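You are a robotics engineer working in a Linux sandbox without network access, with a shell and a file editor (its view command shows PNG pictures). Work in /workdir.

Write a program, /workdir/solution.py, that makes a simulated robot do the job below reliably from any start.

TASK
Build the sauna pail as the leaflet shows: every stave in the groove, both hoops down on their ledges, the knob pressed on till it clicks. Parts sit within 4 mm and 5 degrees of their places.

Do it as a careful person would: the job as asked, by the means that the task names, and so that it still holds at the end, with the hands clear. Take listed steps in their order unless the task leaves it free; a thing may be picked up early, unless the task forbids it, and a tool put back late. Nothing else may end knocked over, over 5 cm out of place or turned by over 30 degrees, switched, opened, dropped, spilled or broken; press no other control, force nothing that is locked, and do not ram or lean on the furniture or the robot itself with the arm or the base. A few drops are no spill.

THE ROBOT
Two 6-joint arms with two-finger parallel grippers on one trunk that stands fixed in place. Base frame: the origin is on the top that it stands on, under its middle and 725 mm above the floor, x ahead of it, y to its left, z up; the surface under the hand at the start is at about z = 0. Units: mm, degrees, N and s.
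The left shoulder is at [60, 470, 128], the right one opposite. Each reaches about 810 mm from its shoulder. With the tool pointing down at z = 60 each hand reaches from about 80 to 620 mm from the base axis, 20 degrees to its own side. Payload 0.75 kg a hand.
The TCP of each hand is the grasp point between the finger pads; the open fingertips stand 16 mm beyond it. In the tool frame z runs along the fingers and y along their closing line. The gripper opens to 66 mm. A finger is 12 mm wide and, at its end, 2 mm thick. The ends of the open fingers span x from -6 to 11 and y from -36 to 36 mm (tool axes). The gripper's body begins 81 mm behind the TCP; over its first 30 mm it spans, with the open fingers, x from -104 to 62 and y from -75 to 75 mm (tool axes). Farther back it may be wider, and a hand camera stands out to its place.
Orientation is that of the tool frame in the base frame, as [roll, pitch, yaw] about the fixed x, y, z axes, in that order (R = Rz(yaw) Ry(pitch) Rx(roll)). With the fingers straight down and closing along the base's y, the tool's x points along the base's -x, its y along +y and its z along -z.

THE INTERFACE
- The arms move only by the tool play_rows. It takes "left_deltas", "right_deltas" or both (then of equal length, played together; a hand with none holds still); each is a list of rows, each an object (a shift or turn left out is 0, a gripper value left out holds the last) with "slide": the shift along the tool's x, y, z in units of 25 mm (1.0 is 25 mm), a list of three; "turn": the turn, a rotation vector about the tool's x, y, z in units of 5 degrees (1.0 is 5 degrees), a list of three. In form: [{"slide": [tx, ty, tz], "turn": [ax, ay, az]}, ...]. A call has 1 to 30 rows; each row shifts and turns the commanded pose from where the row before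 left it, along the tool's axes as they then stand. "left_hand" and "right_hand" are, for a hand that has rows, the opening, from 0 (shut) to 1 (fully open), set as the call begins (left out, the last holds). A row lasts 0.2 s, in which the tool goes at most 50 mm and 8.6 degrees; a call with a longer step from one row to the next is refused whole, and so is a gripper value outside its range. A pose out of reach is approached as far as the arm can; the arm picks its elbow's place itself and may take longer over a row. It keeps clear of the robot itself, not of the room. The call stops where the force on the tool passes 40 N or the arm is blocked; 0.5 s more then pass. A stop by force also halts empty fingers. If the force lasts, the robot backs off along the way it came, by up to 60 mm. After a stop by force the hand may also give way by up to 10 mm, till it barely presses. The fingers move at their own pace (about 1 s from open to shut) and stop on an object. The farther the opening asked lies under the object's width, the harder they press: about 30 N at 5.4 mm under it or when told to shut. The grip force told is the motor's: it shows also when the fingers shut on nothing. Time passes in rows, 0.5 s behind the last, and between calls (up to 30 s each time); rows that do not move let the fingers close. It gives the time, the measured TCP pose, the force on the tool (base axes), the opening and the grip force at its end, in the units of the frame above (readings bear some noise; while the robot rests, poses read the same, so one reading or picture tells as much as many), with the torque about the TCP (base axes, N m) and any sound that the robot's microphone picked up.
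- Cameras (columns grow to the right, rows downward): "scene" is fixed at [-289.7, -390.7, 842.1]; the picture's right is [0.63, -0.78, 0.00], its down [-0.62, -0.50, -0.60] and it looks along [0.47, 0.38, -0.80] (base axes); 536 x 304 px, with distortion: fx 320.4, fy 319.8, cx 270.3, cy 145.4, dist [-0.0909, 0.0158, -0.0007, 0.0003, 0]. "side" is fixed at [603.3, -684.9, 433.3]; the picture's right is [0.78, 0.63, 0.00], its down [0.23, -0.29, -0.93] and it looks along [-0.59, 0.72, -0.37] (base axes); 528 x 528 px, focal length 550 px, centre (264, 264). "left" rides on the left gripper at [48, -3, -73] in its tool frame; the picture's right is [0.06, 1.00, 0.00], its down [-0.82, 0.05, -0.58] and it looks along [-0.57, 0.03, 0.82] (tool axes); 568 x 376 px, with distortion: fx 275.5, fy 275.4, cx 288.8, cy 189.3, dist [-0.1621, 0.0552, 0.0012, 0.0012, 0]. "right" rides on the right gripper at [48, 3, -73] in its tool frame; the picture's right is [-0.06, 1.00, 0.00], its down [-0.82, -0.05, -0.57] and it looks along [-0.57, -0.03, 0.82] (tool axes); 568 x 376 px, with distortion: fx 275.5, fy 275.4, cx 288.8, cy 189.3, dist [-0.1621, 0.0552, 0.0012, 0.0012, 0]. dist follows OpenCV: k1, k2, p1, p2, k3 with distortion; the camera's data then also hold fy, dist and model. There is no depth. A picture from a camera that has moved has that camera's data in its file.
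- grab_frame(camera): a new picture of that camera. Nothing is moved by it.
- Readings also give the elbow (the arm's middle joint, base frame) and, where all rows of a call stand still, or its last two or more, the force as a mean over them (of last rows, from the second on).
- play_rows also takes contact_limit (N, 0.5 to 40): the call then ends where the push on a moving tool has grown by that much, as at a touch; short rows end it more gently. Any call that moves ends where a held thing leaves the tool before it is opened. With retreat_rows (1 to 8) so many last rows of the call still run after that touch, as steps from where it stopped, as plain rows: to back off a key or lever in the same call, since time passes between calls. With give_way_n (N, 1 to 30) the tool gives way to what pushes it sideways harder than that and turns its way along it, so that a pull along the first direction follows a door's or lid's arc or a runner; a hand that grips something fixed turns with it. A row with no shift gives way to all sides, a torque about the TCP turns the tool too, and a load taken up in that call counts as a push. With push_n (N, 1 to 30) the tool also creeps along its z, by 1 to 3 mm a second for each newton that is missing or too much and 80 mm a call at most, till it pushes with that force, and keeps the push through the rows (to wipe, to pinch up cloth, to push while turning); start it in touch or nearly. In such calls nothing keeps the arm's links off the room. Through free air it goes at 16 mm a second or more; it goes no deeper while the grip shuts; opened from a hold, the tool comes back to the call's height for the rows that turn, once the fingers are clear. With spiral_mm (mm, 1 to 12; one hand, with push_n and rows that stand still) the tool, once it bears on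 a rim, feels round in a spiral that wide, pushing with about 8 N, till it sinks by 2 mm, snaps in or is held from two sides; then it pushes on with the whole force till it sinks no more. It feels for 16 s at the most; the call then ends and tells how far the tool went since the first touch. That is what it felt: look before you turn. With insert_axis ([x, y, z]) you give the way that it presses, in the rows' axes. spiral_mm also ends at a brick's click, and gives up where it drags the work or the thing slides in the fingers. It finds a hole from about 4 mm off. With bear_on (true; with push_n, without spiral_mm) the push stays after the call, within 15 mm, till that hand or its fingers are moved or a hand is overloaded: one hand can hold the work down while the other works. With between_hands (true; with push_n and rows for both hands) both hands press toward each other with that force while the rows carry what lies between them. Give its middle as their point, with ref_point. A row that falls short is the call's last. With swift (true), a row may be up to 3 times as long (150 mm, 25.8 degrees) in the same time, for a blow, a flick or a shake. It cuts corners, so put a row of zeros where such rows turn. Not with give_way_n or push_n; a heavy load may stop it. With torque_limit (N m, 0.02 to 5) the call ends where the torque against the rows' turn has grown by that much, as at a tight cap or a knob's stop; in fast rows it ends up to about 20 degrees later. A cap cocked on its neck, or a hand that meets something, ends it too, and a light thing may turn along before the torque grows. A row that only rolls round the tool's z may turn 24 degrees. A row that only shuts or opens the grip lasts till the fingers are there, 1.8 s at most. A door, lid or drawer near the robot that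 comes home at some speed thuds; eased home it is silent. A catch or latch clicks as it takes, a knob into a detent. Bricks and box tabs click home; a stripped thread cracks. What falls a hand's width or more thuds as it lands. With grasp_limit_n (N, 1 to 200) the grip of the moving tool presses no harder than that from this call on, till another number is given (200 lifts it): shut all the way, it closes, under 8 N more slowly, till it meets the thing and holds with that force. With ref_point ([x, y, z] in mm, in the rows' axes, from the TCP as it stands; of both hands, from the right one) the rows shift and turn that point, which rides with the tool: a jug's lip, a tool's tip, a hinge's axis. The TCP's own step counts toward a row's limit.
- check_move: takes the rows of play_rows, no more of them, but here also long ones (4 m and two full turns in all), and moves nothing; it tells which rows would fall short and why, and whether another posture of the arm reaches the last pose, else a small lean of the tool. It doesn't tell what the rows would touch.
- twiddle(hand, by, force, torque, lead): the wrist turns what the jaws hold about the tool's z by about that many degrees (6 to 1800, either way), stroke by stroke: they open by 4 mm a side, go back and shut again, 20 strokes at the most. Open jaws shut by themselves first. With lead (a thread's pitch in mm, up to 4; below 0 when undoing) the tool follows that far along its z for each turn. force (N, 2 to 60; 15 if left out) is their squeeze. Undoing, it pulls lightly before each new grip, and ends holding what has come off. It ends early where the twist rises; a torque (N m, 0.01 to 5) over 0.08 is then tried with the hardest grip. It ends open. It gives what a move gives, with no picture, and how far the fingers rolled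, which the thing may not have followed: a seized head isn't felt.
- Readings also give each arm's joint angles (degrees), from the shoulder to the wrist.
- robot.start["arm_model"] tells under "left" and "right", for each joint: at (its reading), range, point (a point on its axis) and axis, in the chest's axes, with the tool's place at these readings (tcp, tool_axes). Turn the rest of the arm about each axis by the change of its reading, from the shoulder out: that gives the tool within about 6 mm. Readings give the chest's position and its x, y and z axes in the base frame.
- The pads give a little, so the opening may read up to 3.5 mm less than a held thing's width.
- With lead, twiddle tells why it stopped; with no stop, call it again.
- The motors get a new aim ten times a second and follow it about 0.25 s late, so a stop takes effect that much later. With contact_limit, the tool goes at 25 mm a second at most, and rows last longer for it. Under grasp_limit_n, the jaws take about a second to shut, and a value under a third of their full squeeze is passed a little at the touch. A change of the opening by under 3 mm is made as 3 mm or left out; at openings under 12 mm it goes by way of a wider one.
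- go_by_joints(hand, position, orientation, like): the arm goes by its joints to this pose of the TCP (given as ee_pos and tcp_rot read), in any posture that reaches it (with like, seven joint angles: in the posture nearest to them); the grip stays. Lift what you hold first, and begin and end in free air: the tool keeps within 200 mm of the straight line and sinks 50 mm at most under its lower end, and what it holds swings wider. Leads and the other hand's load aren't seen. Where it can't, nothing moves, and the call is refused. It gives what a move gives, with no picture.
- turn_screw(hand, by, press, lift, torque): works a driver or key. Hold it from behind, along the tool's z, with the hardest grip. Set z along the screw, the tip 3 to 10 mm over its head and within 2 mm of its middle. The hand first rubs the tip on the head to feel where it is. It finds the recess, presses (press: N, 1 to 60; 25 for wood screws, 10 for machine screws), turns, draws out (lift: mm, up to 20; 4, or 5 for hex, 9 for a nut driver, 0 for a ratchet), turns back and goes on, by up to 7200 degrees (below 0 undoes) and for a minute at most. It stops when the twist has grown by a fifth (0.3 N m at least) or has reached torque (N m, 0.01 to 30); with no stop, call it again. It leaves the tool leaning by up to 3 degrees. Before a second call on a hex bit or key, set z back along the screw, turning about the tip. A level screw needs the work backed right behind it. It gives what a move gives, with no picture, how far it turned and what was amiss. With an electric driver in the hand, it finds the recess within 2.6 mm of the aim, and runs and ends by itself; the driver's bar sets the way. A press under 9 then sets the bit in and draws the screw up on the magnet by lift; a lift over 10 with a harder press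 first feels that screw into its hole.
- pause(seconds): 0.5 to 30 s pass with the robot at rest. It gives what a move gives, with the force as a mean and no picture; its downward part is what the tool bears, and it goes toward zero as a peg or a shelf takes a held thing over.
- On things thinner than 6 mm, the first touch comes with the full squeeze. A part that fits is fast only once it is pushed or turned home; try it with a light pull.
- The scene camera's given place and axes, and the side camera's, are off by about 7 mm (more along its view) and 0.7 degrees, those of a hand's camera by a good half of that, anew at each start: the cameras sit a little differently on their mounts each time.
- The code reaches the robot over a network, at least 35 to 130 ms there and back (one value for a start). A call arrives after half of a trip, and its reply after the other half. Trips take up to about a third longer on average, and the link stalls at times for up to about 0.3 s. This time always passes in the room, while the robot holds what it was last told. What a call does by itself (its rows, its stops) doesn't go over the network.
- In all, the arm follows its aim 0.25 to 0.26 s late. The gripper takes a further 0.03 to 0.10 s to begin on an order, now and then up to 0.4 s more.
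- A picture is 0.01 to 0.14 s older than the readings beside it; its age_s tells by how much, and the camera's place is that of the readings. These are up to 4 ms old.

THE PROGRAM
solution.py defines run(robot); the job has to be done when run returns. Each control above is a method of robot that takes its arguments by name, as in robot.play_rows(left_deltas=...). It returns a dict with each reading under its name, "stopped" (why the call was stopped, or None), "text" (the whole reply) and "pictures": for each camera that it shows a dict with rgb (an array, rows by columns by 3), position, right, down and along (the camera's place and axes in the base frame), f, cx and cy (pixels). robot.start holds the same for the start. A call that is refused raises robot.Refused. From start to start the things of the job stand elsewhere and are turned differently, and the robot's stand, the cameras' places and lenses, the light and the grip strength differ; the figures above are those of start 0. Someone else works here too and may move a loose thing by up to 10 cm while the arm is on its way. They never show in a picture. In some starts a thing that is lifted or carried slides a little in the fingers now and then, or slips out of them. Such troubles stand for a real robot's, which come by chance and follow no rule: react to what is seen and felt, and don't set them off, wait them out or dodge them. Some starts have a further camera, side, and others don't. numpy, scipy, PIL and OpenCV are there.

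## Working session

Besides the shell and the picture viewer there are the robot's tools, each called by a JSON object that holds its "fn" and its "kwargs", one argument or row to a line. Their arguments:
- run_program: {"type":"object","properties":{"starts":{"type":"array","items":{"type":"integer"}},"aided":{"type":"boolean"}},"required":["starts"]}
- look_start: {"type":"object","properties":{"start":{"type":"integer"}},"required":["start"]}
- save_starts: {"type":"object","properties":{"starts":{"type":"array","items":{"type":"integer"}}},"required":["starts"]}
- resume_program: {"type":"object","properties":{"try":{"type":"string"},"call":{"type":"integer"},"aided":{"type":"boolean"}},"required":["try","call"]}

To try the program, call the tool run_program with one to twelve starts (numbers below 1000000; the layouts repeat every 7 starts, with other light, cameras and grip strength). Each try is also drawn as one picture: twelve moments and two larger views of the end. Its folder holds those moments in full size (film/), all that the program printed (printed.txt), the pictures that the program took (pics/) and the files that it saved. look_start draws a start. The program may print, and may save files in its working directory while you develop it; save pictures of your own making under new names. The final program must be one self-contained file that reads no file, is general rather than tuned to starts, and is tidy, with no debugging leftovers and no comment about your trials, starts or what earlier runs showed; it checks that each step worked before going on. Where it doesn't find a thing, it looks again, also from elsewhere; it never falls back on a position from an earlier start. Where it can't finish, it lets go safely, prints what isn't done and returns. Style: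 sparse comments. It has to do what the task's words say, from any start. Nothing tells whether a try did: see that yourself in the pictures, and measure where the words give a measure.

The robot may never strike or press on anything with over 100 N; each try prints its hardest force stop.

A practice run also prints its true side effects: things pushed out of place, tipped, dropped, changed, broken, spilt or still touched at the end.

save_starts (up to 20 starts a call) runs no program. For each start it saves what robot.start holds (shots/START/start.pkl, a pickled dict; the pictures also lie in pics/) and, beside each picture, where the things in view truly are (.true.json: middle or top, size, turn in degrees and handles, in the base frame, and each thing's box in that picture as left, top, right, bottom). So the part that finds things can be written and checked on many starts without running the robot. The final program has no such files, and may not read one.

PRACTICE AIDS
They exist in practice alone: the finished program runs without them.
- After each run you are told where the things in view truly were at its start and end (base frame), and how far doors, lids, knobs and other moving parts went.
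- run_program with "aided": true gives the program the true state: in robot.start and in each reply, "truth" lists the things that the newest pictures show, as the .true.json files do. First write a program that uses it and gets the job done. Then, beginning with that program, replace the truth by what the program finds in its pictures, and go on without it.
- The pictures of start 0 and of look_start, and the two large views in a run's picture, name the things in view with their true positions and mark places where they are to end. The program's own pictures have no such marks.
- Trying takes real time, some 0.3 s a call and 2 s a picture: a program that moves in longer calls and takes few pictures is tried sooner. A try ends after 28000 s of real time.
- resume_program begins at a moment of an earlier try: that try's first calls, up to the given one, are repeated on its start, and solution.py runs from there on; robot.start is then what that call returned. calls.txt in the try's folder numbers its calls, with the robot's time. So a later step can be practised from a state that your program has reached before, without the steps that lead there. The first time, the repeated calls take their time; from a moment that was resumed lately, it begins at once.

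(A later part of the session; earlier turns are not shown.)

View /workdir/runs/018_start1/film.png

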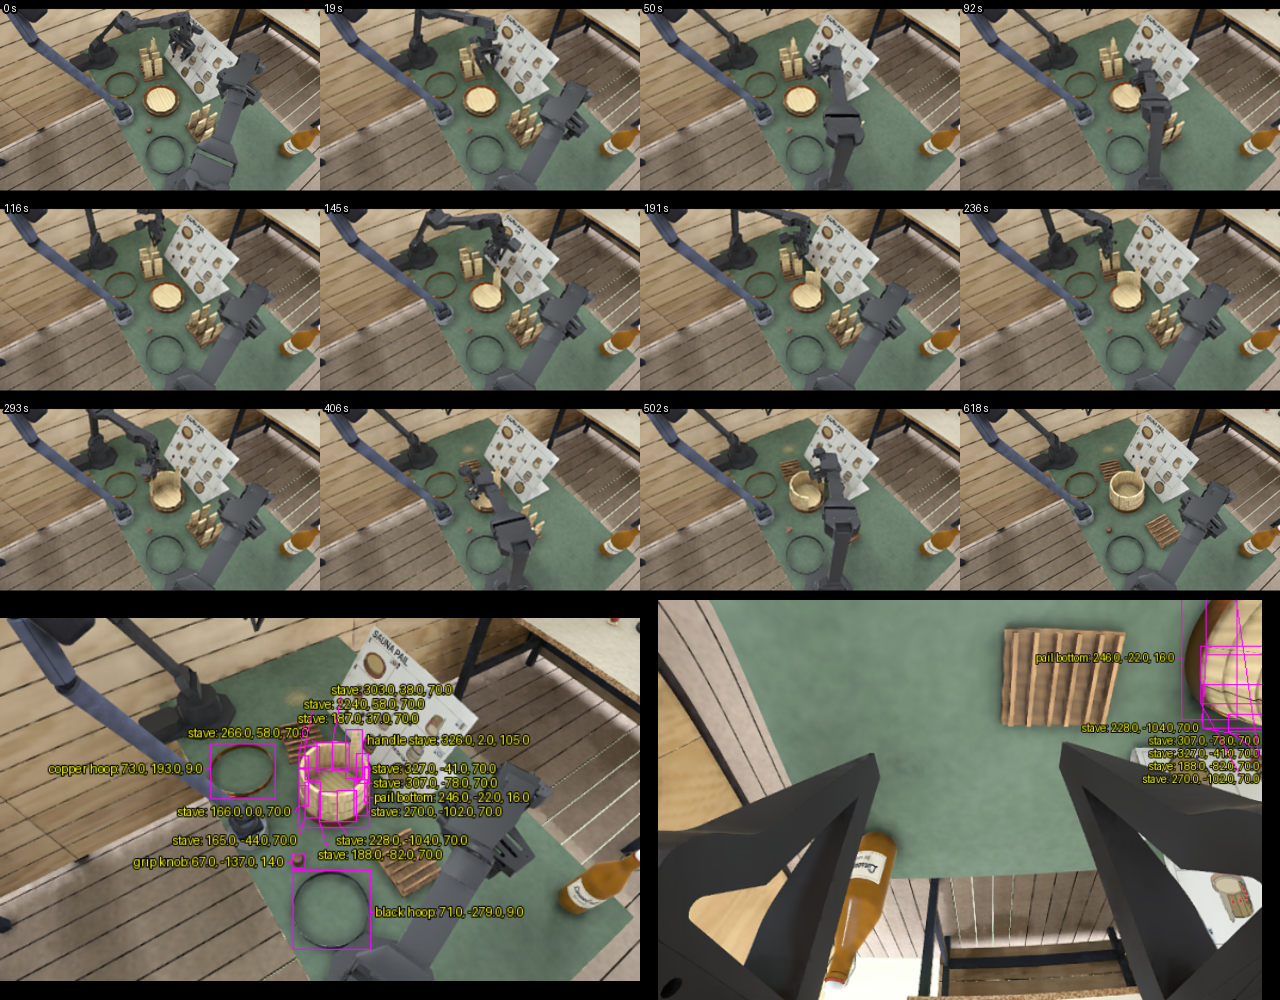

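```bash
cd /workdir; awk '/== slot 4/,/== slot 6/' runs/018_start1/notes.txt | grep -v "  pail\|placed" | cut -c1-120; awk '/== slot 7/,/== slot 11/' runs/018_start1/notes.txt | grep -v "  pail\|placed" | cut -c1-120 | head -40
```

```text
== slot 4 left side -1 tilt 10 slack 3.73 [261.2  253.13  12.  ]
   pic 387 left call 165
   rack stave 0.87 102 [0.3  0.42 0.16] [ 0.34 -0.28 -0.24]
     inch [-0. -0. -5.] -> [-0.74 -0.41  0.37] [ 0.2  -0.18  0.47]
     inch [-0. -0. -5.] -> [-0.64 -0.15 -0.14] [ 0.24 -0.2   0.44]
   width 9.00
   pic 402 left call 172
   in hand 0.69 86 [-0.13  0.02  2.25] [0.14 0.11 0.  ] +- [0.15 0.26 0.7 ]
   pic 409 left call 175
   in hand 0.82 102 [-0.05 -0.06 -0.37] [ 0.03 -0.1   0.73] +- [0.11 0.26 0.32]
   aside {-1: np.float64(1.643654836742224)}
     inch [-0. -0. -4.] -> [ 1.35 -1.23  1.28] [ 0.23 -0.11  0.31]
     inch [-0. -0. -3.] -> [ 2.35 -4.51  3.64] [-0.35 -0.3   0.42]
     inch [-0.  -0.  -2.5] -> [ 1.39 -1.49 -3.07] [-0.01 -0.27  0.29]
   at rim [-1.53  1.77 -1.58]
   pic 424 left call 181
   in hand 0.45 57 [ 1.36 -2.82 -0.05] [-1.67 -0.66  0.06] +- [0.15 0.57 0.31]
   at rim [-0.04  0.07 -1.35]
     inch [-0. -0. -6.] -> [ 0.78 -1.41 -0.58] [-0.09 -0.27  0.35]
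   depth 5.07 [-0.76  1.19 19.1 ]
     inch [-0.  -0.  -8.8] -> [ 0.3  -0.68  2.37] [-0.67 -0.12  0.23]
     inch [ -0.    -0.   -11.17] -> [ 0.56 -0.41  1.15] [-0.79 -0.25  0.25]
   pic 434 left call 185
   in hand 0.44 55 [ 1.1  -3.69 -0.04] [-2.19 -0.53  0.36] +- [0.14 0.52 0.3 ]
   seated [ 1.31 -2.87  2.46]
   pic 441 left call 188
saved 4 call 189
== slot 5 left side -1 tilt 34 slack 2.80 [305.81 189.02  12.  ]
   pic 449 left call 191
   rack stave 0.52 43 [ 1.42 -2.01  1.64] [-0.01 -0.37 -0.35]
     inch [-0. -0. -5.] -> [-0.    0.22  0.27] [ 0.07 -0.06  0.36]
     inch [-0. -0. -5.] -> [ 0.28 -0.46  0.3 ] [ 0.01 -0.1   0.31]
   width 9.00
   pic 464 left call 198
   in hand 0.44 42 [-0.28  6.12  0.33] [ 2.19  0.31 -0.71] +- [0.16 0.84 0.22]
   pic 471 left call 201
   in hand 0.52 47 [-0.35 -9.23 -2.49] [-4.34 -0.02  1.64] +- [0.2  1.33 0.75]
   aside {-1: np.float64(0.7057652857994974)}
     inch [-0. -0. -4.] -> [ 0.15 -1.2   1.94] [-0.1  -0.02  0.22]
     inch [-0. -0. -3.] -> [ 0.84 -3.35  4.55] [-0.65  0.03  0.45]
     inch [-0.  -0.  -2.5] -> [ 1.59 -6.13  6.89] [-1.4   0.05  0.87]
   at rim [-2.44  6.27  8.41]
   pic 486 left call 207
   in hand 0.28 27 [0.64 6.07 0.5 ] [ 1.8  -0.21 -1.36] +- [0.35 1.48 0.45]
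   at rim [-1.28  4.51  8.89]
     inch [-0. -0. -6.] -> [ 3.12 -8.64 12.75] [-2.47 -0.14  1.2 ]
     inch [-0. -0. -3.] -> [ 1.   -1.37  2.72] [-0.41 -0.18  0.13]
   depth -7.62 [-5.29  8.88 32.99]
   pic 498 left call 212
   in hand 0.54 47 [ 3.28 -5.73 -0.65] [-2.35 -1.71  0.45] +- [0.26 1.22 0.8 ]
   aside {-1: np.float64(0.7057652857994974)}
     inch [-0. -0. -4.] -> [ 0.54 -0.31  0.27] [ 0.02 -0.25 -0.1 ]
     inch [-0. -0. -3.] -> [ 0.57 -1.03  1.46] [-0.1  -0.25  0.23]
     inch [-0.  -0.  -2.5] -> [ 0.27 -2.7   3.22] [-0.48  0.04  0.74]
   at rim [-0.37  3.26  4.73]
   pic 513 left call 218
   in hand 0.53 46 [-1.26 -2.63 -1.17] [-1.3  0.5  1. ] +- [0.23 1.28 0.61]
   at rim [0.7  1.96 4.99]
     inch [-0. -0. -6.] -> [ 0.89 -5.81  8.88] [-1.34  0.11  0.88]
     inch [-0. -0. -3.] -> [ 0.71 -1.41  2.55] [-0.41 -0.04  0.16]
   depth -3.75 [-2.48  6.99 28.3 ]
   pic 525 left call 223
   in hand 0.57 50 [-0.77 -1.81 -0.65] [-0.53  0.36  1.11] +- [0.21 1.34 0.54]
   aside {-1: np.float64(0.7057652857994974)}
     inch [-0. -0. -4.] -> [-0.37  0.12  0.52] [ 0.01 -0.01 -0.19]
     inch [-0. -0. -3.] -> [ 0.25 -2.12  3.5 ] [-0.55  0.2   0.22]
     inch [-0.  -0.  -2.5] -> [ 1.18 -4.36  5.77] [-1.14  0.22  0.5 ]
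   at rim [-1.09  4.63  7.29]
   pic 540 left call 229
   in hand 0.53 47 [ 2.06 -1.2  -0.3 ] [ 0.47 -1.07  0.12] +- [0.22 0.96 0.26]
   at rim [0.79 1.96 7.43]
     inch [-0. -0. -6.] -> [ 2.01  1.59 -3.51] [-0.14 -0.18  0.06]
   depth 8.01 [ 0.92 -2.63 16.48]
     inch [-0.   -0.   -7.51] -> [-0.34  2.64 -0.87] [-0.36 -0.15  0.32]
     inch [-0.   -0.   -6.64] -> [ 0.18 -0.35  4.91] [-0.89 -0.11  0.65]
   pic 550 left call 233
   in hand 0.75 59 [ 1.22 -2.81 -5.27] [-2.37 -0.51 -0.81] +- [0.2  1.12 0.29]
   seated [ 1.27 -2.74  0.9 ]
   pic 557 left call 236
saved 5 call 237
== slot 6 right side 1 tilt 12 slack 2.91 [ 261.59 -225.41   12.  ]
== slot 7 right side 1 tilt 10 slack 9.71 [ 259.5  -275.36   12.  ]
   pic 631 right call 267
   rack stave 0.61 61 [-2.61 -1.21 -0.98] [-0.78  0.75 -0.39]
     inch [-0. -0. -5.] -> [-0.22  0.34 -0.13] [ 0.16 -0.46  0.23]
     inch [-0. -0. -5.] -> [0.52 0.72 0.61] [ 0.17 -0.47  0.29]
   width 9.00
   pic 646 right call 274
   in hand 0.78 100 [1.74 1.64 1.34] [ 1.01 -0.8   0.03] +- [0.11 0.27 0.37]
   pic 653 right call 277
   in hand 0.86 109 [-0.39 -0.22 -0.69] [0.42 0.12 0.06] +- [0.1  0.24 0.34]
   aside {-1: np.float64(1.2372431141368878)}
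     inch [-0. -0. -4.] -> [ 0.45 -0.07 -0.  ] [-0.33  0.11  0.02]
     inch [-0. -0. -3.] -> [2.02 3.15 2.27] [ 0.12 -0.12 -0.07]
     inch [-0.  -0.  -2.5] -> [1.97 3.58 2.16] [ 0.28 -0.14 -0.13]
   at rim [-3.48  0.2   3.63]
   pic 668 right call 283
   in hand 0.77 99 [-0.18  0.01  0.02] [-0.02  0.13  0.01] +- [0.1  0.27 0.36]
   at rim [-4.24  1.71  3.39]
     inch [-0. -0. -6.] -> [1.19 5.88 5.2 ] [ 0.85 -0.04  0.1 ]
     inch [-0. -0. -3.] -> [0.28 1.19 3.03] [ 0.38 -0.11 -0.04]
   depth -0.69 [-5.65 -2.56 24.67]
   pic 680 right call 288
   in hand 0.83 107 [0.42 2.24 0.27] [ 1.08 -0.22 -0.37] +- [0.1  0.24 0.34]
   aside {-1: np.float64(1.0530390379337191)}
     inch [-0. -0. -4.] -> [ 1.24 -0.1   0.43] [-0.33 -0.11  0.25]
     inch [-0. -0. -3.] -> [1.76 3.37 2.98] [ 0.18 -0.33  0.24]
     inch [-0.  -0.  -2.5] -> [1.2  3.49 1.83] [ 0.33 -0.33  0.14]
   at rim [-2.89 -0.48  3.31]
   pic 695 right call 294
   in hand 0.83 105 [-0.25  0.01 -0.  ] [-0.01  0.16  0.07] +- [0.09 0.25 0.34]
   at rim [-4.18  0.79  3.05]
     inch [-0. -0. -6.] -> [0.27 5.05 5.43] [ 0.87 -0.21  0.3 ]
     inch [-0. -0. -3.] -> [-0.04  0.94  2.89] [ 0.4  -0.11 -0.09]
   depth -0.78 [-4.02 -2.9  24.77]
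   pic 707 right call 299
   in hand 0.84 110 [0.04 2.22 0.27] [ 1.08 -0.01 -0.11] +- [0.1  0.23 0.33]
   aside {-1: np.float64(0.8874185205510939)}
     inch [-0. -0. -4.] -> [0.23 2.89 1.76] [-0.04 -0.45  0.12]
     inch [-0. -0. -3.] -> [0.55 4.83 3.06] [ 0.35 -0.48  0.14]
     inch [-0.  -0.  -2.5] -> [-0.74  1.38 -0.26] [ 0.06 -0.23  0.25]
```

```bash
cd /workdir; ls; ls dev dev/src; wc -l dev/src/*; cat dev/src/00_head.py dev/src/10_arm.py
```

```text
dev
pics
runs
shots
solution.py
start0
dev:
a1.py
a2.py
a3.py
a4.py
a5.py
a6.py
a7.py
a8.py
b.sh
base0.py
base1.py
build.py
crop.py
g1.py
g2.py
g3.py
kin.py
lib.py
mont.py
off.py
plot.py
sh.py
src
t1.py
t2.py
t3.py
t4.py
vis1.py
x0.py
x1.py
x2.py
x3.py
x4.py
x5.py

dev/src:
00_head.py
10_arm.py
20_view.py
30_shapes.py
40_find.py
50_cell.py
  103 dev/src/00_head.py
  197 dev/src/10_arm.py
  208 dev/src/20_view.py
   47 dev/src/30_shapes.py
  130 dev/src/40_find.py
  264 dev/src/50_cell.py
  949 total
"""Builds the sauna pail: handle stave, eleven staves, copper hoop, black hoop, knob."""
import copy
import itertools
import pickle  #DBG

import cv2
import numpy as np
from scipy.spatial import ConvexHull
from scipy.spatial.transform import Rotation

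np.set_printoptions(precision=2, suppress=True, linewidth=200)  #DBG
LOG = []  #DBG
NOTES = []  #DBG
CALLS = [0]  #DBG
def note(*a): NOTES.append(' '.join('%.2f' % x if isinstance(x, float) else str(x) for x in a))  #DBG


class Trouble(Exception):
    """A step that did not work."""


# ---------------------------------------------------------------- geometry

UP = np.array([0., 0., 1.])
DOWN = np.diag([-1., 1., -1.])


def vec(*a):
    return np.array(a, float)


def norm(v):
    return float(np.linalg.norm(v))


def unit(v):
    return v / np.linalg.norm(v, axis=-1, keepdims=True)


def heading(a):
    return vec(np.cos(np.radians(a)), np.sin(np.radians(a)), 0)


def bearing(v):
    return float(np.degrees(np.arctan2(v[1], v[0])))


def wrap(a, period=360.):
    return (a + period / 2) % period - period / 2


def rot_x(a):
    c, s = np.cos(np.radians(a)), np.sin(np.radians(a))
    return np.array([[1, 0, 0], [0, c, -s], [0, s, c]])


def rot_y(a):
    c, s = np.cos(np.radians(a)), np.sin(np.radians(a))
    return np.array([[c, 0, s], [0, 1, 0], [-s, 0, c]])


def rot_z(a):
    c, s = np.cos(np.radians(a)), np.sin(np.radians(a))
    return np.array([[c, -s, 0], [s, c, 0], [0, 0, 1]])


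def rot_of(v):
    return cv2.Rodrigues(np.radians(np.asarray(v, float)))[0]


def turn_of(R):
    return np.degrees(Rotation.from_matrix(R).as_rotvec())


class Pose:
    def __init__(self, p=(0, 0, 0), R=np.eye(3)):
        self.p, self.R = np.array(p, float), R

    def __matmul__(self, other):
        return Pose(self(other.p), self.R @ other.R)

    def __call__(self, points):
        return np.asarray(points) @ self.R.T + self.p

    def inv(self):
        return Pose(-self.R.T @ self.p, self.R.T)

    def shifted(self, d):
        return Pose(self.p + d, self.R)

    def nudged(self, x):
        """Shifted by x[:3] and turned by x[3:], both in its own axes."""
        return self @ Pose(x[:3], rot_of(x[3:6]))

    def towards(self, other, t):
        return Pose(self.p + t * (other.p - self.p), self.R @ rot_of(t * turn_of(self.R.T @ other.R)))

    def gap(self, other):
        return norm(other.p - self.p), norm(turn_of(self.R.T @ other.R))


def standing(x, y, z, yaw):
    return Pose((x, y, z), rot_z(yaw))


# ---------------------------------------------------------------- arms

UPPER_ARM, FOREARM, HAND = vec(59.55, 0, 300), 300., 199.8
JOINT_LOW = vec(-60, -100, 26, -170, 5, -171)
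JOINT_HIGH = vec(76.0, 66, 174, 170, 122, 171)  # farther in, the waist meets the robot's body
FULL_OPEN = 66.


class Arm:
    """One arm. Poses are true ones: the joint readings plus the calibrated offsets."""

    def __init__(self, robot, name):
        self.robot, self.name = robot, name
        self.side = 1 if name == 'left' else -1
        start = robot.start
        self.shoulder = vec(*start['arm_model'][name]['point'][1]) + vec(*start['chest position'])
        self.offsets = np.zeros(6)
        self.opening = FULL_OPEN
        self.read(start)
        self.command = self.reading
        self.stated_mount = self.reading.inv() @ picture_pose(start['pictures'][name])
        self.mount = self.stated_mount

    def forward(self, q, jacobian=False):
        s = -self.side
        waist = rot_z(s * q[0])
        elbow = self.shoulder + waist @ rot_y(q[1]) @ UPPER_ARM
        fore = waist @ rot_y(q[1] + q[2])
        wrist = elbow + FOREARM * fore[:, 2]
        hand = fore @ rot_z(s * q[3]) @ rot_y(q[4])
        pose = Pose(wrist + HAND * hand[:, 2], hand @ rot_z(s * q[5]))
        if not jacobian:
            return pose
        axes = np.array([s * UP, waist[:, 1], waist[:, 1], s * fore[:, 2], hand[:, 1], s * hand[:, 2]])
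        levers = pose.p - np.array([self.shoulder, self.shoulder, elbow, wrist, wrist, wrist])
        return pose, np.vstack([np.radians(np.cross(axes, levers)).T, axes.T])

    def inverse(self, pose):
        s = -self.side
        w = pose.p - HAND * pose.R[:, 2] - self.shoulder
        upper, lean = norm(UPPER_ARM), np.degrees(np.arctan2(UPPER_ARM[0], UPPER_ARM[2]))
        bend = np.arccos(np.clip((w @ w - upper ** 2 - FOREARM ** 2) / (2 * upper * FOREARM), -1, 1))
        shoulder = np.degrees(np.arctan2(norm(w[:2]), w[2])
                              - np.arctan2(FOREARM * np.sin(bend), upper + FOREARM * np.cos(bend))) - lean
        elbow = np.degrees(bend) + lean
        M = (rot_z(bearing(w)) @ rot_y(shoulder + elbow)).T @ pose.R
        return vec(s * bearing(w), shoulder, elbow, s * bearing(M[:2, 2]),
                   np.degrees(np.arccos(np.clip(M[2, 2], -1, 1))), s * bearing((-M[2, 0], M[2, 1])))

    def joints_for(self, pose):
        return self.inverse(pose) - self.offsets

    def slack(self, pose):
        """Degrees left to the nearest joint limit; below 0 where the pose is out of reach."""
        q = self.joints_for(pose)
        return float(min((q - JOINT_LOW).min(), (JOINT_HIGH - q).min()))

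    @property
    def pose(self):
        return self.forward(self.q + self.offsets)

    def read(self, reply):
        key = self.name + '_'
        self.reply = reply
        self.reading = Pose(reply[key + 'ee_pos'],
                            Rotation.from_euler('xyz', reply[key + 'tcp_rot'], degrees=True).as_matrix())
        self.width = reply[key + 'width']
        q = vec(*reply[key + 'joint angles'])[[0, 1, 3, 4, 5, 6]]
        pose, J = self.forward(q, True)
        miss = np.r_[self.reading.p - pose.p, turn_of(self.reading.R @ pose.R.T), np.zeros(6)]
        weight = np.r_[[.5] * 3, [1.] * 9]
        self.q = q + np.linalg.lstsq(np.vstack([J, np.eye(6)]) * weight[:, None], miss * weight, rcond=None)[0]

    @staticmethod
    def lags(q):
        """How far friction and weight leave each joint from its command, moving up and moving down in angle."""
        load = np.sin(np.radians(q[1] + 11))
        return vec(-.14, .55 * load - .1, .15, -.1, -.28, -.18), vec(.15, 1.4 * load + 1.55, .8, .11, .05, .17)

    def commands_for(self, path):
        """Commanded poses that make the joints follow the path in spite of their friction."""
        held = self.inverse(self.command)
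        rising, falling = self.lags(self.q)
        lag = np.clip(self.q - held, rising - .3, falling + .3)
        at, commands = self.q, []
        for i, q in enumerate(path):
            step = q - at
            rising, falling = self.lags(q)
            lag = np.where(step > .04, rising, np.where(step < -.04, falling, lag))
            if i == 0 and abs(at - lag - held).max() > .8:
                commands.append(at - lag)
            at = np.where(abs(step) > .04, q, at)
            commands.append(at - lag)
        return [self.forward(np.minimum(q, JOINT_HIGH + .5)) for q in commands]

    def rows_to(self, commands):
        """Rows in the steps that the robot rounds them to, each with the commanded pose it leads to."""
        rows, last = [], self.command
        for goal in commands:
            shift, turn = last.gap(goal)
            parts, begin = int(max(shift / 48, turn / 8.3)) + 1, last
            for i in range(1, parts + 1):
                delta = last.inv() @ begin.towards(goal, i / parts)
                step = np.r_[delta.p.round(1), turn_of(delta.R).round(2)]
                last = last.nudged(step)
                rows.append(({'slide': (step[:3] / 25).tolist(), 'turn': (step[3:] / 5).tolist()}, last))
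        return rows

    def take(self, reply, command):
        """Takes in a reply. Returns whether the rows ran to their end."""
        self.read(reply)
        short = any(line.startswith(self.name + ' hand out of reach') for line in reply['text'].split('\n'))
        done = not (reply['stopped'] or short)
        self.command = command if done else self.reading
        LOG.append(dict(kind='move', h=self.name, q=self.q, rep={k: v for k, v in reply.items() if k not in ('pictures', 'truth')}, cmd=(command.p, command.R)))  #DBG
        if not done: note('   !!', self.name, [l for l in reply['text'].split('\n') if 'stopped' in l or 'reach' in l])  #DBG
        return done

    def send(self, commands, rest=1, opening=None, **options):
        rows = self.rows_to(commands + [commands[-1]] * rest)
        if opening is not None:
            self.opening = opening
        options[self.name + '_hand'] = self.opening / FULL_OPEN
        for i in range(0, len(rows), 30):
            part = rows[i:i + 30]
            reply = self.robot.play_rows(**{self.name + '_deltas': [row for row, _ in part]}, **options)
            if not self.take(reply, part[-1][1]):
                return False
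        return True

    def jump(self, goal):
        """By the robot's own planner, after which the commanded pose is known exactly."""
        q = self.joints_for(goal)
        command = self.forward(q)
        reply = self.robot.go_by_joints(
            hand=self.name, position=command.p.tolist(), like=np.insert(q, 2, 0).tolist(),
            orientation=Rotation.from_matrix(command.R).as_euler('xyz', degrees=True).tolist())
        return self.take(reply, command)

    def path(self, goals, step=20.):
        """Joint angles along straight lines through the goals, rolling the way round that the wrist allows."""
        last, path = self.pose, []
        for goal in goals:
            change = self.joints_for(goal) - self.joints_for(last)
            roll = self.side * (change[5] - change[0])
            unrolled = Pose(goal.p, rot_z(-roll) @ goal.R)
            shift, turn = last.gap(unrolled)
            n = int(max(shift / step, (turn + abs(roll)) / min(7., step / 2))) + 1
            for t in np.arange(1, n + 1) / n:
                between = last.towards(unrolled, t)
                path.append(self.joints_for(Pose(between.p, rot_z(t * roll) @ between.R)))
            last = goal
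        return path

    def line(self, *goals, step=20., **options):
        path = self.path(goals, step)
        if min(min((q - JOINT_LOW).min(), (JOINT_HIGH - q).min()) for q in path) < -1: note('   !! path beyond limits', np.min(path, 0), np.max(path, 0))  #DBG
        return self.send(self.commands_for(path), **options)

    def within_reach(self, pose, toward):
        """The pose, drawn level toward a point as far as needed."""
        way = (toward - pose.p) * (1, 1, 0)
        return next((p for p in (pose.shifted(t * way) for t in np.linspace(0, 1, 30)) if self.slack(p) > 2), pose.shifted(way))

    def grip(self, opening, rest=5, **options):
        self.send([self.command], rest=rest, opening=opening, **options)
        return self.width

    def inch(self, goal, point, shift, gain=.5, **options):
        """A small shift that also takes out a share of what a point of the tool now misses of its goal."""
        miss = goal(point) - self.pose(point)
        sweep = np.radians(-self.side * np.cross(UP, self.pose(point) - self.shoulder))  # per degree of the waist
        sideways = miss @ unit(sweep)
        rising, falling = self.lags(self.q)
        play = self.q[0] - self.inverse(self.command)[0] - (rising if sideways > 0 else falling)[0]
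        play *= .7 * (abs(sideways) > .35 and abs(play) > .08)
        done = self.send([self.command.shifted(shift + gain * miss + play * sweep)], rest=2, **options)
        note('     inch', shift, '->', self.pose(point) - goal(point) - shift, turn_of(self.pose.R @ goal.R.T))  #DBG
        return done

    def lower(self, goal, point, heights):
        """To the first height above the goal, then down to the others in short, corrected steps."""
        self.line(goal.shifted(heights[0] * UP), step=10, rest=2)
        for i, (high, low) in enumerate(zip(heights, heights[1:])):
            self.inch(goal.shifted(high * UP), point, (low - high) * UP, .5 if i else .8)

    def look(self):
        picture = self.robot.grab_frame(camera=self.name)['pictures'][self.name]
        view = View(picture)
        self.q = view.q = self.inverse(view.pose @ self.stated_mount.inv())
        view.pose = self.pose @ self.mount
        view.fingers = [(FINGERS[s], self.pose @ Pose((0, s * self.width / 2, 0))) for s in (1, -1)]
        LOG.append(dict(kind='pic', h=self.name, pic=picture, q=view.q, width=self.width, pose=(view.pose.p, view.pose.R), off=self.offsets, mount=(self.mount.p, self.mount.R), smount=(self.stated_mount.p, self.stated_mount.R), n=len(NOTES)))  #DBG
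        view.n = len(LOG) - 1; note('   pic', len(LOG) - 1, self.name, 'call', CALLS[0])  #DBG
        return view
```

```bash
cd /workdir; cat dev/src/20_view.py dev/src/30_shapes.py
```

```text
# ---------------------------------------------------------------- pictures

def picture_pose(picture):
    axes = np.array([picture['right'], picture['down'], picture['along']], float).T
    return Pose(picture['position'], Rotation.from_matrix(axes).as_matrix())


def sample(image, uv):
    flat = np.asarray(uv, np.float32).reshape(-1, 2)
    grid = np.resize(flat, (len(flat) // 1024 + 1, 1024, 2)) if len(flat) else np.zeros((1, 1, 2), np.float32)
    values = cv2.remap(image, grid, None, cv2.INTER_LINEAR, borderMode=cv2.BORDER_REPLICATE)
    return values.reshape(-1, *image.shape[2:])[:len(flat)].reshape(*uv.shape[:-1], *image.shape[2:])


class View:
    def __init__(self, picture):
        self.rgb = np.asarray(picture['rgb'], np.float32)
        self.pose = picture_pose(picture)
        self.focal = vec(picture['f'], picture.get('fy', picture['f']))
        self.middle = vec(picture['cx'], picture['cy'])
        self.dist = vec(*picture.get('dist', [0] * 5))
        self.size = vec(self.rgb.shape[1], self.rgb.shape[0])
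        self.smooth = cv2.GaussianBlur(self.rgb, (0, 0), .7)
        self.fingers = []

    def project(self, points, pose=None):
        pose = pose or self.pose
        c = (np.asarray(points) - pose.p) @ pose.R
        z = np.maximum(c[..., 2], 1.)
        x, y = c[..., 0] / z, c[..., 1] / z
        r = np.minimum(x * x + y * y, 3.)
        k1, k2, p1, p2, k3 = self.dist
        d = 1 + r * (k1 + r * (k2 + r * k3))
        return self.middle + self.focal * np.stack([x * d + 2 * p1 * x * y + p2 * (r + 2 * x * x),
                                                    y * d + p1 * (r + 2 * y * y) + 2 * p2 * x * y], -1)

    def inside(self, uv, margin=3):
        return np.all((uv > margin) & (uv < self.size - 1 - margin), axis=-1)

    def hidden(self, points, others=()):
        mask = ~self.inside(self.project(points))
        for shape, pose in [*self.fingers, *others]:
            back = pose.inv()
            mask[~mask] = shape.hides(back(points[~mask]), back(self.pose.p), shape.margin)
        return mask


class Shape:
    """Points on a thing's edges with the two faces that meet there, and the convex blocks that it is made of."""

    def __init__(self, *hulls, pitch=4., tone=None, margin=.8):
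        self.margin, self.tone = margin, tone
        self.rows = np.zeros((0, 4, 3))
        hulls = [ConvexHull(corners) for corners in hulls]
        self.blocks = [np.unique(hull.equations.round(4), axis=0) for hull in hulls]
        for hull in hulls:
            for i, facet in enumerate(hull.simplices):
                for k, j in enumerate(hull.neighbors[i]):
                    faces = hull.equations[[i, j], :3]
                    if i < j and faces[0] @ faces[1] < .9999:
                        self.add_line(*hull.points[np.delete(facet, k)], *faces, pitch)
        for block in self.blocks:
            point, _, first, second = self.rows.transpose(1, 0, 2)
            covered = [((point + .3 * (a - 1.5 * b)) @ block[:, :3].T + block[:, 3]).max(1) < 0
                       for a, b in ((first, second), (second, first))]
            self.rows = self.rows[~(covered[0] | covered[1]) | ((first * second).sum(1) > .6)]

    @staticmethod
    def joined(parts):
        whole = Shape(tone=parts[0][0].tone)
        for shape, pose in parts:
            rows = shape.rows @ pose.R.T
            rows[:, 0] += pose.p
            whole.rows = np.concatenate([whole.rows, rows])
            for block in shape.blocks:
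                normals = block[:, :3] @ pose.R.T
                whole.blocks.append(np.c_[normals, block[:, 3] - normals @ pose.p])
        return whole

    def only(self, keep):
        part = copy.copy(self)
        part.rows = self.rows[keep(self.rows[:, 0])]
        return part

    def add_line(self, a, b, first, second, pitch):
        n = max(1, round(norm(b - a) / pitch))
        rows = [[a + (b - a) * (i + .5) / n, unit(b - a), first, second] for i in range(n)]
        self.rows = np.concatenate([self.rows, rows])

    def add_circle(self, radius, z, outward, upward, pitch=5.):
        for a in np.linspace(0, 360, round(2 * np.pi * radius / pitch), endpoint=False):
            row = [radius * heading(a) + z * UP, heading(a + 90), upward * UP, outward * heading(a)]
            self.rows = np.concatenate([self.rows, [row]])
        return self

    def hides(self, points, eye, margin):
        mask = np.zeros(len(points), bool)
        for block in self.blocks:
            near, far = points @ block[:, :3].T + block[:, 3] - margin, block[:, :3] @ eye + block[:, 3] - margin
            t = near / (near - far + 1e-9)
            enter, leave = np.where(near > 0, t, 0).max(1), np.where(far > 0, t, 1).min(1)
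            mask |= (enter < leave) & ~((near > 0) & (far > 0)).any(1)
        return mask


class Outline:
    """The edges of a shape that a view should show."""

    def __init__(self, view, shape, pose, others=(), above=-np.inf):
        self.view = view
        point, tangent, first, second = shape.rows.transpose(1, 0, 2)
        eye = pose.inv()(view.pose.p)
        a, b = (unit(eye - point) * first).sum(1), (unit(eye - point) * second).sum(1)
        sharp = ((first * second).sum(1) < .6) & (shape.tone != 'dark')
        keep = ((a * b < 0) | (sharp & (np.minimum(a, b) > .12))) & (pose(point)[:, 2] > above)
        keep[keep] = ~shape.hides(point[keep], eye, -.05)
        keep[keep] = ~view.hidden(pose(point[keep]), others)
        uv = view.project(pose(point))
        along = view.project(pose(point + .2 * tangent)) - uv
        keep &= np.linalg.norm(along, axis=1) > .03
        self.points, uv, along = point[keep], uv[keep], unit(along[keep])
        self.across = along[:, ::-1] * (-1, 1)
        top = (np.maximum(first[:, 2], second[:, 2]) > .99)[keep] & (shape.tone == 'lit')
        out = (first + second)[keep] - np.outer(top, UP)
        self.across *= np.sign(((view.project(pose(self.points + .2 * out)) - uv) * self.across).sum(1))[:, None]
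        self.sign = top - 1. * (shape.tone == 'dark')

    def contrast(self, uv, half=1.):
        """Across each edge; where its brighter side is known, it counts only that way round."""
        shape = (-1,) + (1,) * (uv.ndim - 2)
        across, sign = self.across.reshape(*shape, 2), self.sign.reshape(shape)
        step = sample(self.view.smooth, uv - half * across) - sample(self.view.smooth, uv + half * across)
        return np.where(sign, sign * step.sum(-1) / 3, np.linalg.norm(step, axis=-1) / 3 ** .5)

    def match(self, pose, reach):
        uv = self.view.project(pose(self.points))
        steps = np.arange(-reach - .5, reach + .6, .5)
        at, along = uv[:, None] + self.across[:, None] * steps[:, None], self.across[:, None, ::-1] * (-1, 1)
        c = sum(self.contrast(at + k * along) for k in (-1, 0, 1)) / 3
        low, mid, high = c[:, :-2], c[:, 1:-1], c[:, 2:]
        merit = np.sqrt(np.maximum(mid, 0)) * ((mid >= low) & (mid > high)) * np.exp(-(steps[1:-1] / reach) ** 2)
        best = np.arange(len(uv)), merit.argmax(1)
        bend = np.minimum(low[best] - 2 * mid[best] + high[best], -1e-6)
        shift = steps[1:-1][best[1]] + np.clip(.25 * (low[best] - high[best]) / bend, -.5, .5)
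        self.found = uv + self.across * shift[:, None]
        self.weight = np.clip((mid[best] - 4) / 20, 0, 1) * (merit[best] > 0)

    def misses(self, pose):
        return ((self.view.project(pose(self.points)) - self.found) * self.across).sum(1)


def solve(residuals, x, sigma, weight=1., scale=np.inf, rounds=4):
    """Robust least squares in which each unknown is also drawn to 0 by its sigma. Gives the covariance too."""
    x, prior = np.array(x, float), np.diag(1 / np.asarray(sigma, float) ** 2)
    for _ in range(rounds):
        r = residuals(x)
        J = np.array([residuals(x + d) - r for d in np.eye(len(x)) * .01]) / .01
        weighted = J * weight / (1 + (r / scale) ** 2)
        spread = np.linalg.inv(weighted @ J.T + prior)
        x -= spread @ (weighted @ r + prior @ x)
    return x, spread


class Fit:
    """A thing's pose fitted to its edges in a view. sigma: how well the guess is known, in its own axes."""

    def __init__(self, view, shapes, guess, sigma, others=(), above=-np.inf, reaches=(5, 3, 2, 1.5), start=None):
        x = np.zeros(6)
        if start:
            x = np.r_[(guess.inv() @ start).p, turn_of(guess.R.T @ start.R)]
        for reach in reaches:
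            outlines = [Outline(view, shape, guess.nudged(x), others, above) for shape in shapes]
            for outline in outlines:
                outline.match(guess.nudged(x), reach)
            weight = np.concatenate([outline.weight for outline in outlines])

            def misses(x):
                return np.concatenate([outline.misses(guess.nudged(x)) for outline in outlines])
            x, self.spread = solve(misses, x, sigma, 2 * weight, reach / 3, rounds=3)
        self.pose, self.outlines = guess.nudged(x), outlines
        self.count = int(((abs(misses(x)) < .8) & (weight > .15)).sum())
        self.share = self.count / max(len(weight), 1)
        if hasattr(view, 'n'): LOG.append(dict(kind='fit', n=view.n, uv=np.concatenate([view.project(self.pose(o.points)) for o in outlines]), miss=misses(x), weight=weight, pose=(self.pose.p, self.pose.R), guess=(guess.p, guess.R)))  #DBG

    def doubt(self, point=(0, 0, 0)):
        """Standard deviation of a point's place, along the shape's own axes."""
        J = np.hstack([np.eye(3), np.radians(np.cross(np.eye(3), point)).T])
        return np.sqrt(np.diag(J @ self.spread @ J.T))


def slid(view, shape, pose, span, others=(), above=-np.inf, turns=(0,)):
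    """The pose, shifted over the table and turned, at which the shape's edges have the most contrast."""
    outline = Outline(view, shape, pose, others, above)
    if not len(outline.points):
        return pose
    grain = norm(pose(outline.points.mean(0)) - view.pose.p) / view.focal[0]
    ticks = np.arange(-span, span + .01, max(2 * grain, span / 16))
    shifts = np.stack([*np.meshgrid(ticks, ticks), np.zeros((len(ticks),) * 2)], -1).reshape(-1, 3)
    best = []
    for turn in turns:
        turned = Pose(pose.p, rot_z(turn) @ pose.R)
        uv = view.project(turned(outline.points)[:, None] + shifts)
        score = (np.sqrt(np.clip(outline.contrast(uv, max(1.5, np.diff(ticks)[0] / grain * .7)), 0, 90))
                 * view.inside(uv)).mean(0)
        best.append((score.max(), turned.shifted(shifts[score.argmax()])))
    return max(best, key=lambda b: b[0])[1]


# ---------------------------------------------------------------- the parts and the fingers

RIM_Z, FLOOR_Z, DISC_APOTHEM, RING_OUTER = 32., 8., 74.7, 95.
STAVE_INNER, STAVE_HEIGHT, STAVE_HALF_ANGLE = 75., 128., 14.8
STAVE_STEPS = ((0, 58, 90.75), (58, 98, 87.9), (98, STAVE_HEIGHT, 85.))  # from, to, outer radius
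NECK_Z, PEG_Z, PEG_X = 185., 197., 4.35
RACK_Z = 12.


def prism(outline, low, high):
    return [(x, y, z) for x, y in outline for z in (low, high)]


def box(x, y, z):
    return [(a, b, c) for a in x for b in y for c in z]


def stave_blocks():
    """In the stave's own frame: the foot's inner edge runs along y through the origin, and x points outward."""
    half = STAVE_INNER * np.tan(np.radians(STAVE_HALF_ANGLE))
    angles = np.linspace(-STAVE_HALF_ANGLE, STAVE_HALF_ANGLE, 7)
    return [prism([(0, half), (0, -half)] + [(r * heading(a))[:2] - (STAVE_INNER, 0) for a in angles], low, high)
            for low, high, r in STAVE_STEPS]


def handle_blocks():
    thick = (0, 2 * PEG_X)
    return [box(thick, (-17.5, 17.5), [STAVE_HEIGHT]) + box(thick, (-11, 11), [150]), box(thick, (-11, 11), (150, NECK_Z)),
            prism([(4 * heading(a))[:2] + (PEG_X, 0) for a in range(0, 360, 30)], NECK_Z, PEG_Z)]


def finger_corners(side, gap=0.):
    corners = np.array([(-1.7, 0, 16), (7.9, 0, 16), (-1.7, 3.2, 16), (7.9, 3.2, 16),
                        (-23.5, 5.9, -45), (17.2, 5.5, -38), (-23.5, 25, -45), (19.2, 25, -38)])
    return (corners + (0, gap / 2, 0)) * (1, side, 1)


STAVE = Shape(*stave_blocks(), pitch=3., tone='lit')
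HANDLE = Shape(*stave_blocks(), *handle_blocks(), pitch=3., tone='lit')
DISC = Shape(prism([(DISC_APOTHEM / np.cos(np.radians(15)) * heading(15 + 30 * k))[:2] for k in range(12)],
                   FLOOR_Z - RIM_Z, 0), pitch=4., tone='lit').only(lambda p: p[:, 2] > -.1)
RING = Shape().add_circle(RING_OUTER, 0, 1, 1)
FINGERS = {s: Shape(finger_corners(s), box((-30, 24), (5 * s, 60 * s), (-70, -38)), margin=1.2) for s in (1, -1)}
OPEN_FINGERS = Shape(finger_corners(1, FULL_OPEN), finger_corners(-1, FULL_OPEN),
                     pitch=2.5, tone='dark').only(lambda p: p[:, 2] > -30)
```

```bash
cd /workdir; cat dev/src/40_find.py
```

```text
# ---------------------------------------------------------------- finding things

class Plan:
    """A view redrawn from above, for things at one height."""

    def __init__(self, view, middle, span, z, grain):
        ticks = np.arange(-span, span + .01, grain)
        self.grain = grain
        self.points = np.stack([*np.meshgrid(middle[0] + ticks, middle[1] + ticks), np.full((len(ticks),) * 2, z)], -1)
        self.rgb = sample(view.smooth, view.project(self.points))
        self.seen = ~view.hidden(self.points.reshape(-1, 3)).reshape(self.rgb.shape[:2])
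        self.seen &= unit(self.points - view.pose.p) @ view.pose.R[:, 2] > .5

    def kernel_points(self, span):
        ticks = np.arange(-(span // self.grain), span // self.grain + 1) * self.grain
        return np.stack(np.meshgrid(ticks, ticks), -1)

    def mean(self, values, kernel, needed=.5):
        """The mean of the values under the kernel at each place; nan where too little of it is in view."""
        kernel = np.float32(kernel / kernel.sum())
        seen, total = (cv2.filter2D(np.float32(a), -1, kernel, borderType=cv2.BORDER_CONSTANT)
                       for a in (self.seen, values * self.seen))
        return np.where(seen > needed, total / np.maximum(seen, .01), np.nan)

    def match(self, shape, turns, middle, span):
        """Where and how turned the shape's edges in this plane best fit edges that are brighter inside."""
        light = cv2.GaussianBlur(np.log(self.rgb.mean(-1) + 20), (0, 0), 1.3 / self.grain)
        slope = np.stack(np.gradient(light, self.grain)[::-1])
        slope = np.float32(slope / (np.linalg.norm(slope, axis=0) + .03) * self.seen)
        point, _, first, second = shape.rows.transpose(1, 0, 2)
        inward, half = -unit((first + second)[:, :2]), int(np.linalg.norm(point[:, :2], axis=1).max() / self.grain) + 2
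        found = []
        for turn in turns:
            R, kernel = rot_z(turn)[:2, :2], np.zeros((2 * half + 1, 2 * half + 1, 2), np.float32)
            column, row = (point[:, :2] @ R.T / self.grain + half).round().astype(int).T
            np.add.at(kernel, (row, column), inward @ R.T / len(point))
            score = sum(cv2.filter2D(slope[i], -1, kernel[..., i], borderType=cv2.BORDER_CONSTANT) for i in (0, 1))
            found.append((*self.best(score, middle, span), turn))
        place, score, turn = max(found, key=lambda f: f[1])
        return Pose(place, rot_z(turn)), score

    def best(self, score, middle, span):
        near = np.linalg.norm(self.points[..., :2] - middle[:2], axis=-1) < span
        score = np.where(near & ~np.isnan(score), score, -1e3)
        at = np.unravel_index(score.argmax(), score.shape)
        return self.points[at], score[at]


def log_colours(rgb):
    """Brightness, red over green and green over blue, which a change of exposure only shifts or leaves alone."""
    r, g, b = np.moveaxis(np.log(rgb + 8), -1, 0)
    return g, r - g, g - b


def spot_disc(view, middle, span, heights=(0,)):
    """Roughly where the bright disc within the copper ring is, and how well it stands out."""
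    found = []
    for height in heights:
        plan = Plan(view, middle, span + 100, RIM_Z + height, 2.5)
        light, red, _ = log_colours(plan.rgb)
        r = np.linalg.norm(plan.kernel_points(115), axis=-1)
        inner, brim, groove, ring, table = (r < 64), (r > 64) & (r < 74), (r > 78) & (r < 88), (r > 84) & (r < 96), r > 102
        score = (np.minimum(plan.mean(light, inner, .4), plan.mean(light, brim, .4)) - plan.mean(light, groove, .4)
                 + plan.mean(red, ring, .4) - plan.mean(red, table & (r < 114), .3))
        found.append(plan.best(score, middle, span))
    return max(found, key=lambda f: f[1])


def fit_disc(view, middle, span, sigma):
    place, score = spot_disc(view, middle, span, sigma[2] * np.linspace(-1.6, 1.6, 5))
    if score > .5:
        guess = slid(view, DISC, Pose(place), 4, turns=range(-15, 15, 5))
        fit = Fit(view, [DISC], guess, sigma, reaches=(9, 7, 5, 3, 2, 1.5))
        if fit.share > .8 and fit.count > 40:
            return fit


def rack_layout(with_handle):
    """The staves of a rack in its own frame, which lies on their feet and is turned as they are."""
    return [(HANDLE if with_handle and (x, y) == (-50, 30) else STAVE, Pose((x - 5, y, 0)))
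            for x in (-50, 0, 50) for y in (30, -30)]


def fit_rack(view, with_handle, middle, span):
    parts = rack_layout(with_handle)
    tops = Shape.joined([part for part in parts if part[0] is STAVE]).only(lambda p: p[:, 2] > STAVE_HEIGHT - .1)
    plan = Plan(view, middle, span + 90, RACK_Z + STAVE_HEIGHT, 1.5)
    pose, score = plan.match(tops, range(-132, -47, 3), middle, span)
    fit = Fit(view, [Shape.joined(parts)], pose.shifted(-STAVE_HEIGHT * UP), (4, 4, 3, .7, .7, 3), above=35)
    note('rack', score, fit.share, fit.count, fit.pose.p, turn_of(fit.pose.R))  #DBG
    if score > .35 and fit.share > .6:
        return fit


def fit_mount(arm, views):
    """Where the hand's camera really sits, from the outline of the open fingers."""
    view = copy.copy(views[0])
    view.smooth = np.sort([v.smooth for v in views], axis=0)[-2:].mean(0)
    view.pose, view.fingers = arm.stated_mount, []
    fit = Fit(view, [OPEN_FINGERS], Pose(), (5, 5, 5, .3, .3, .3), reaches=(45, 30, 20, 12, 6, 3, 2))
    note('mount', arm.name, fit.share, fit.count, fit.pose.p, turn_of(fit.pose.R))  #DBG
    return fit.pose.inv() @ arm.stated_mount if fit.share > .6 else None


def calibrate(sightings):
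    """Joint offsets that bring all sightings (arm, joint readings, disc in the camera's frame) to one place."""
    arms = list(dict.fromkeys(arm for arm, _, _ in sightings))
    arm, q, disc = sightings[0]
    first = arm.forward(q + arm.offsets) @ arm.mount @ disc
    known = np.concatenate([[0, 0, 0]] + [np.r_[arm.offsets, np.zeros(6)] for arm in arms])

    def pail(x):
        return standing(first.p[0] + x[0], first.p[1] + x[1], RIM_Z, bearing(first.R[:, 0]) + x[2])

    def misses(x):
        rows, back = [], pail(x).inv()
        for arm, q, disc in sightings:
            own = x[3 + 12 * arms.index(arm):][:12]
            miss = back @ arm.forward(q + own[:6]) @ arm.mount.nudged(own[6:]) @ disc
            rows.append(np.r_[miss.p / .5, miss.R[:2, 2] / np.radians(.3), wrap(bearing(miss.R[:, 0]), 30) / .2])
        return np.ravel(rows)

    sigma = [100] * 3 + ([2, 2, 2, 4, 4, 6] + [.7] * 3 + [.2] * 3) * len(arms)
    x, _ = solve(misses, known, sigma, rounds=3)
    x, spread = solve(misses, x, sigma, scale=3)
    note('calib', len(sightings), np.sqrt((misses(x).reshape(-1, 6) ** 2).mean(0)) * vec(.5, .5, .5, .3, .3, .2), pail(x).p, bearing(pail(x).R[:, 0]))  #DBG
    for i, arm in enumerate(arms): note('  ', arm.name, x[3 + 12 * i:][:12], '+-', np.sqrt(np.diag(spread))[3 + 12 * i:][:6])  #DBG
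    return pail(x), {arm: x[3 + 12 * i:][:12] for i, arm in enumerate(arms)}, float(np.median(abs(misses(x))))
```

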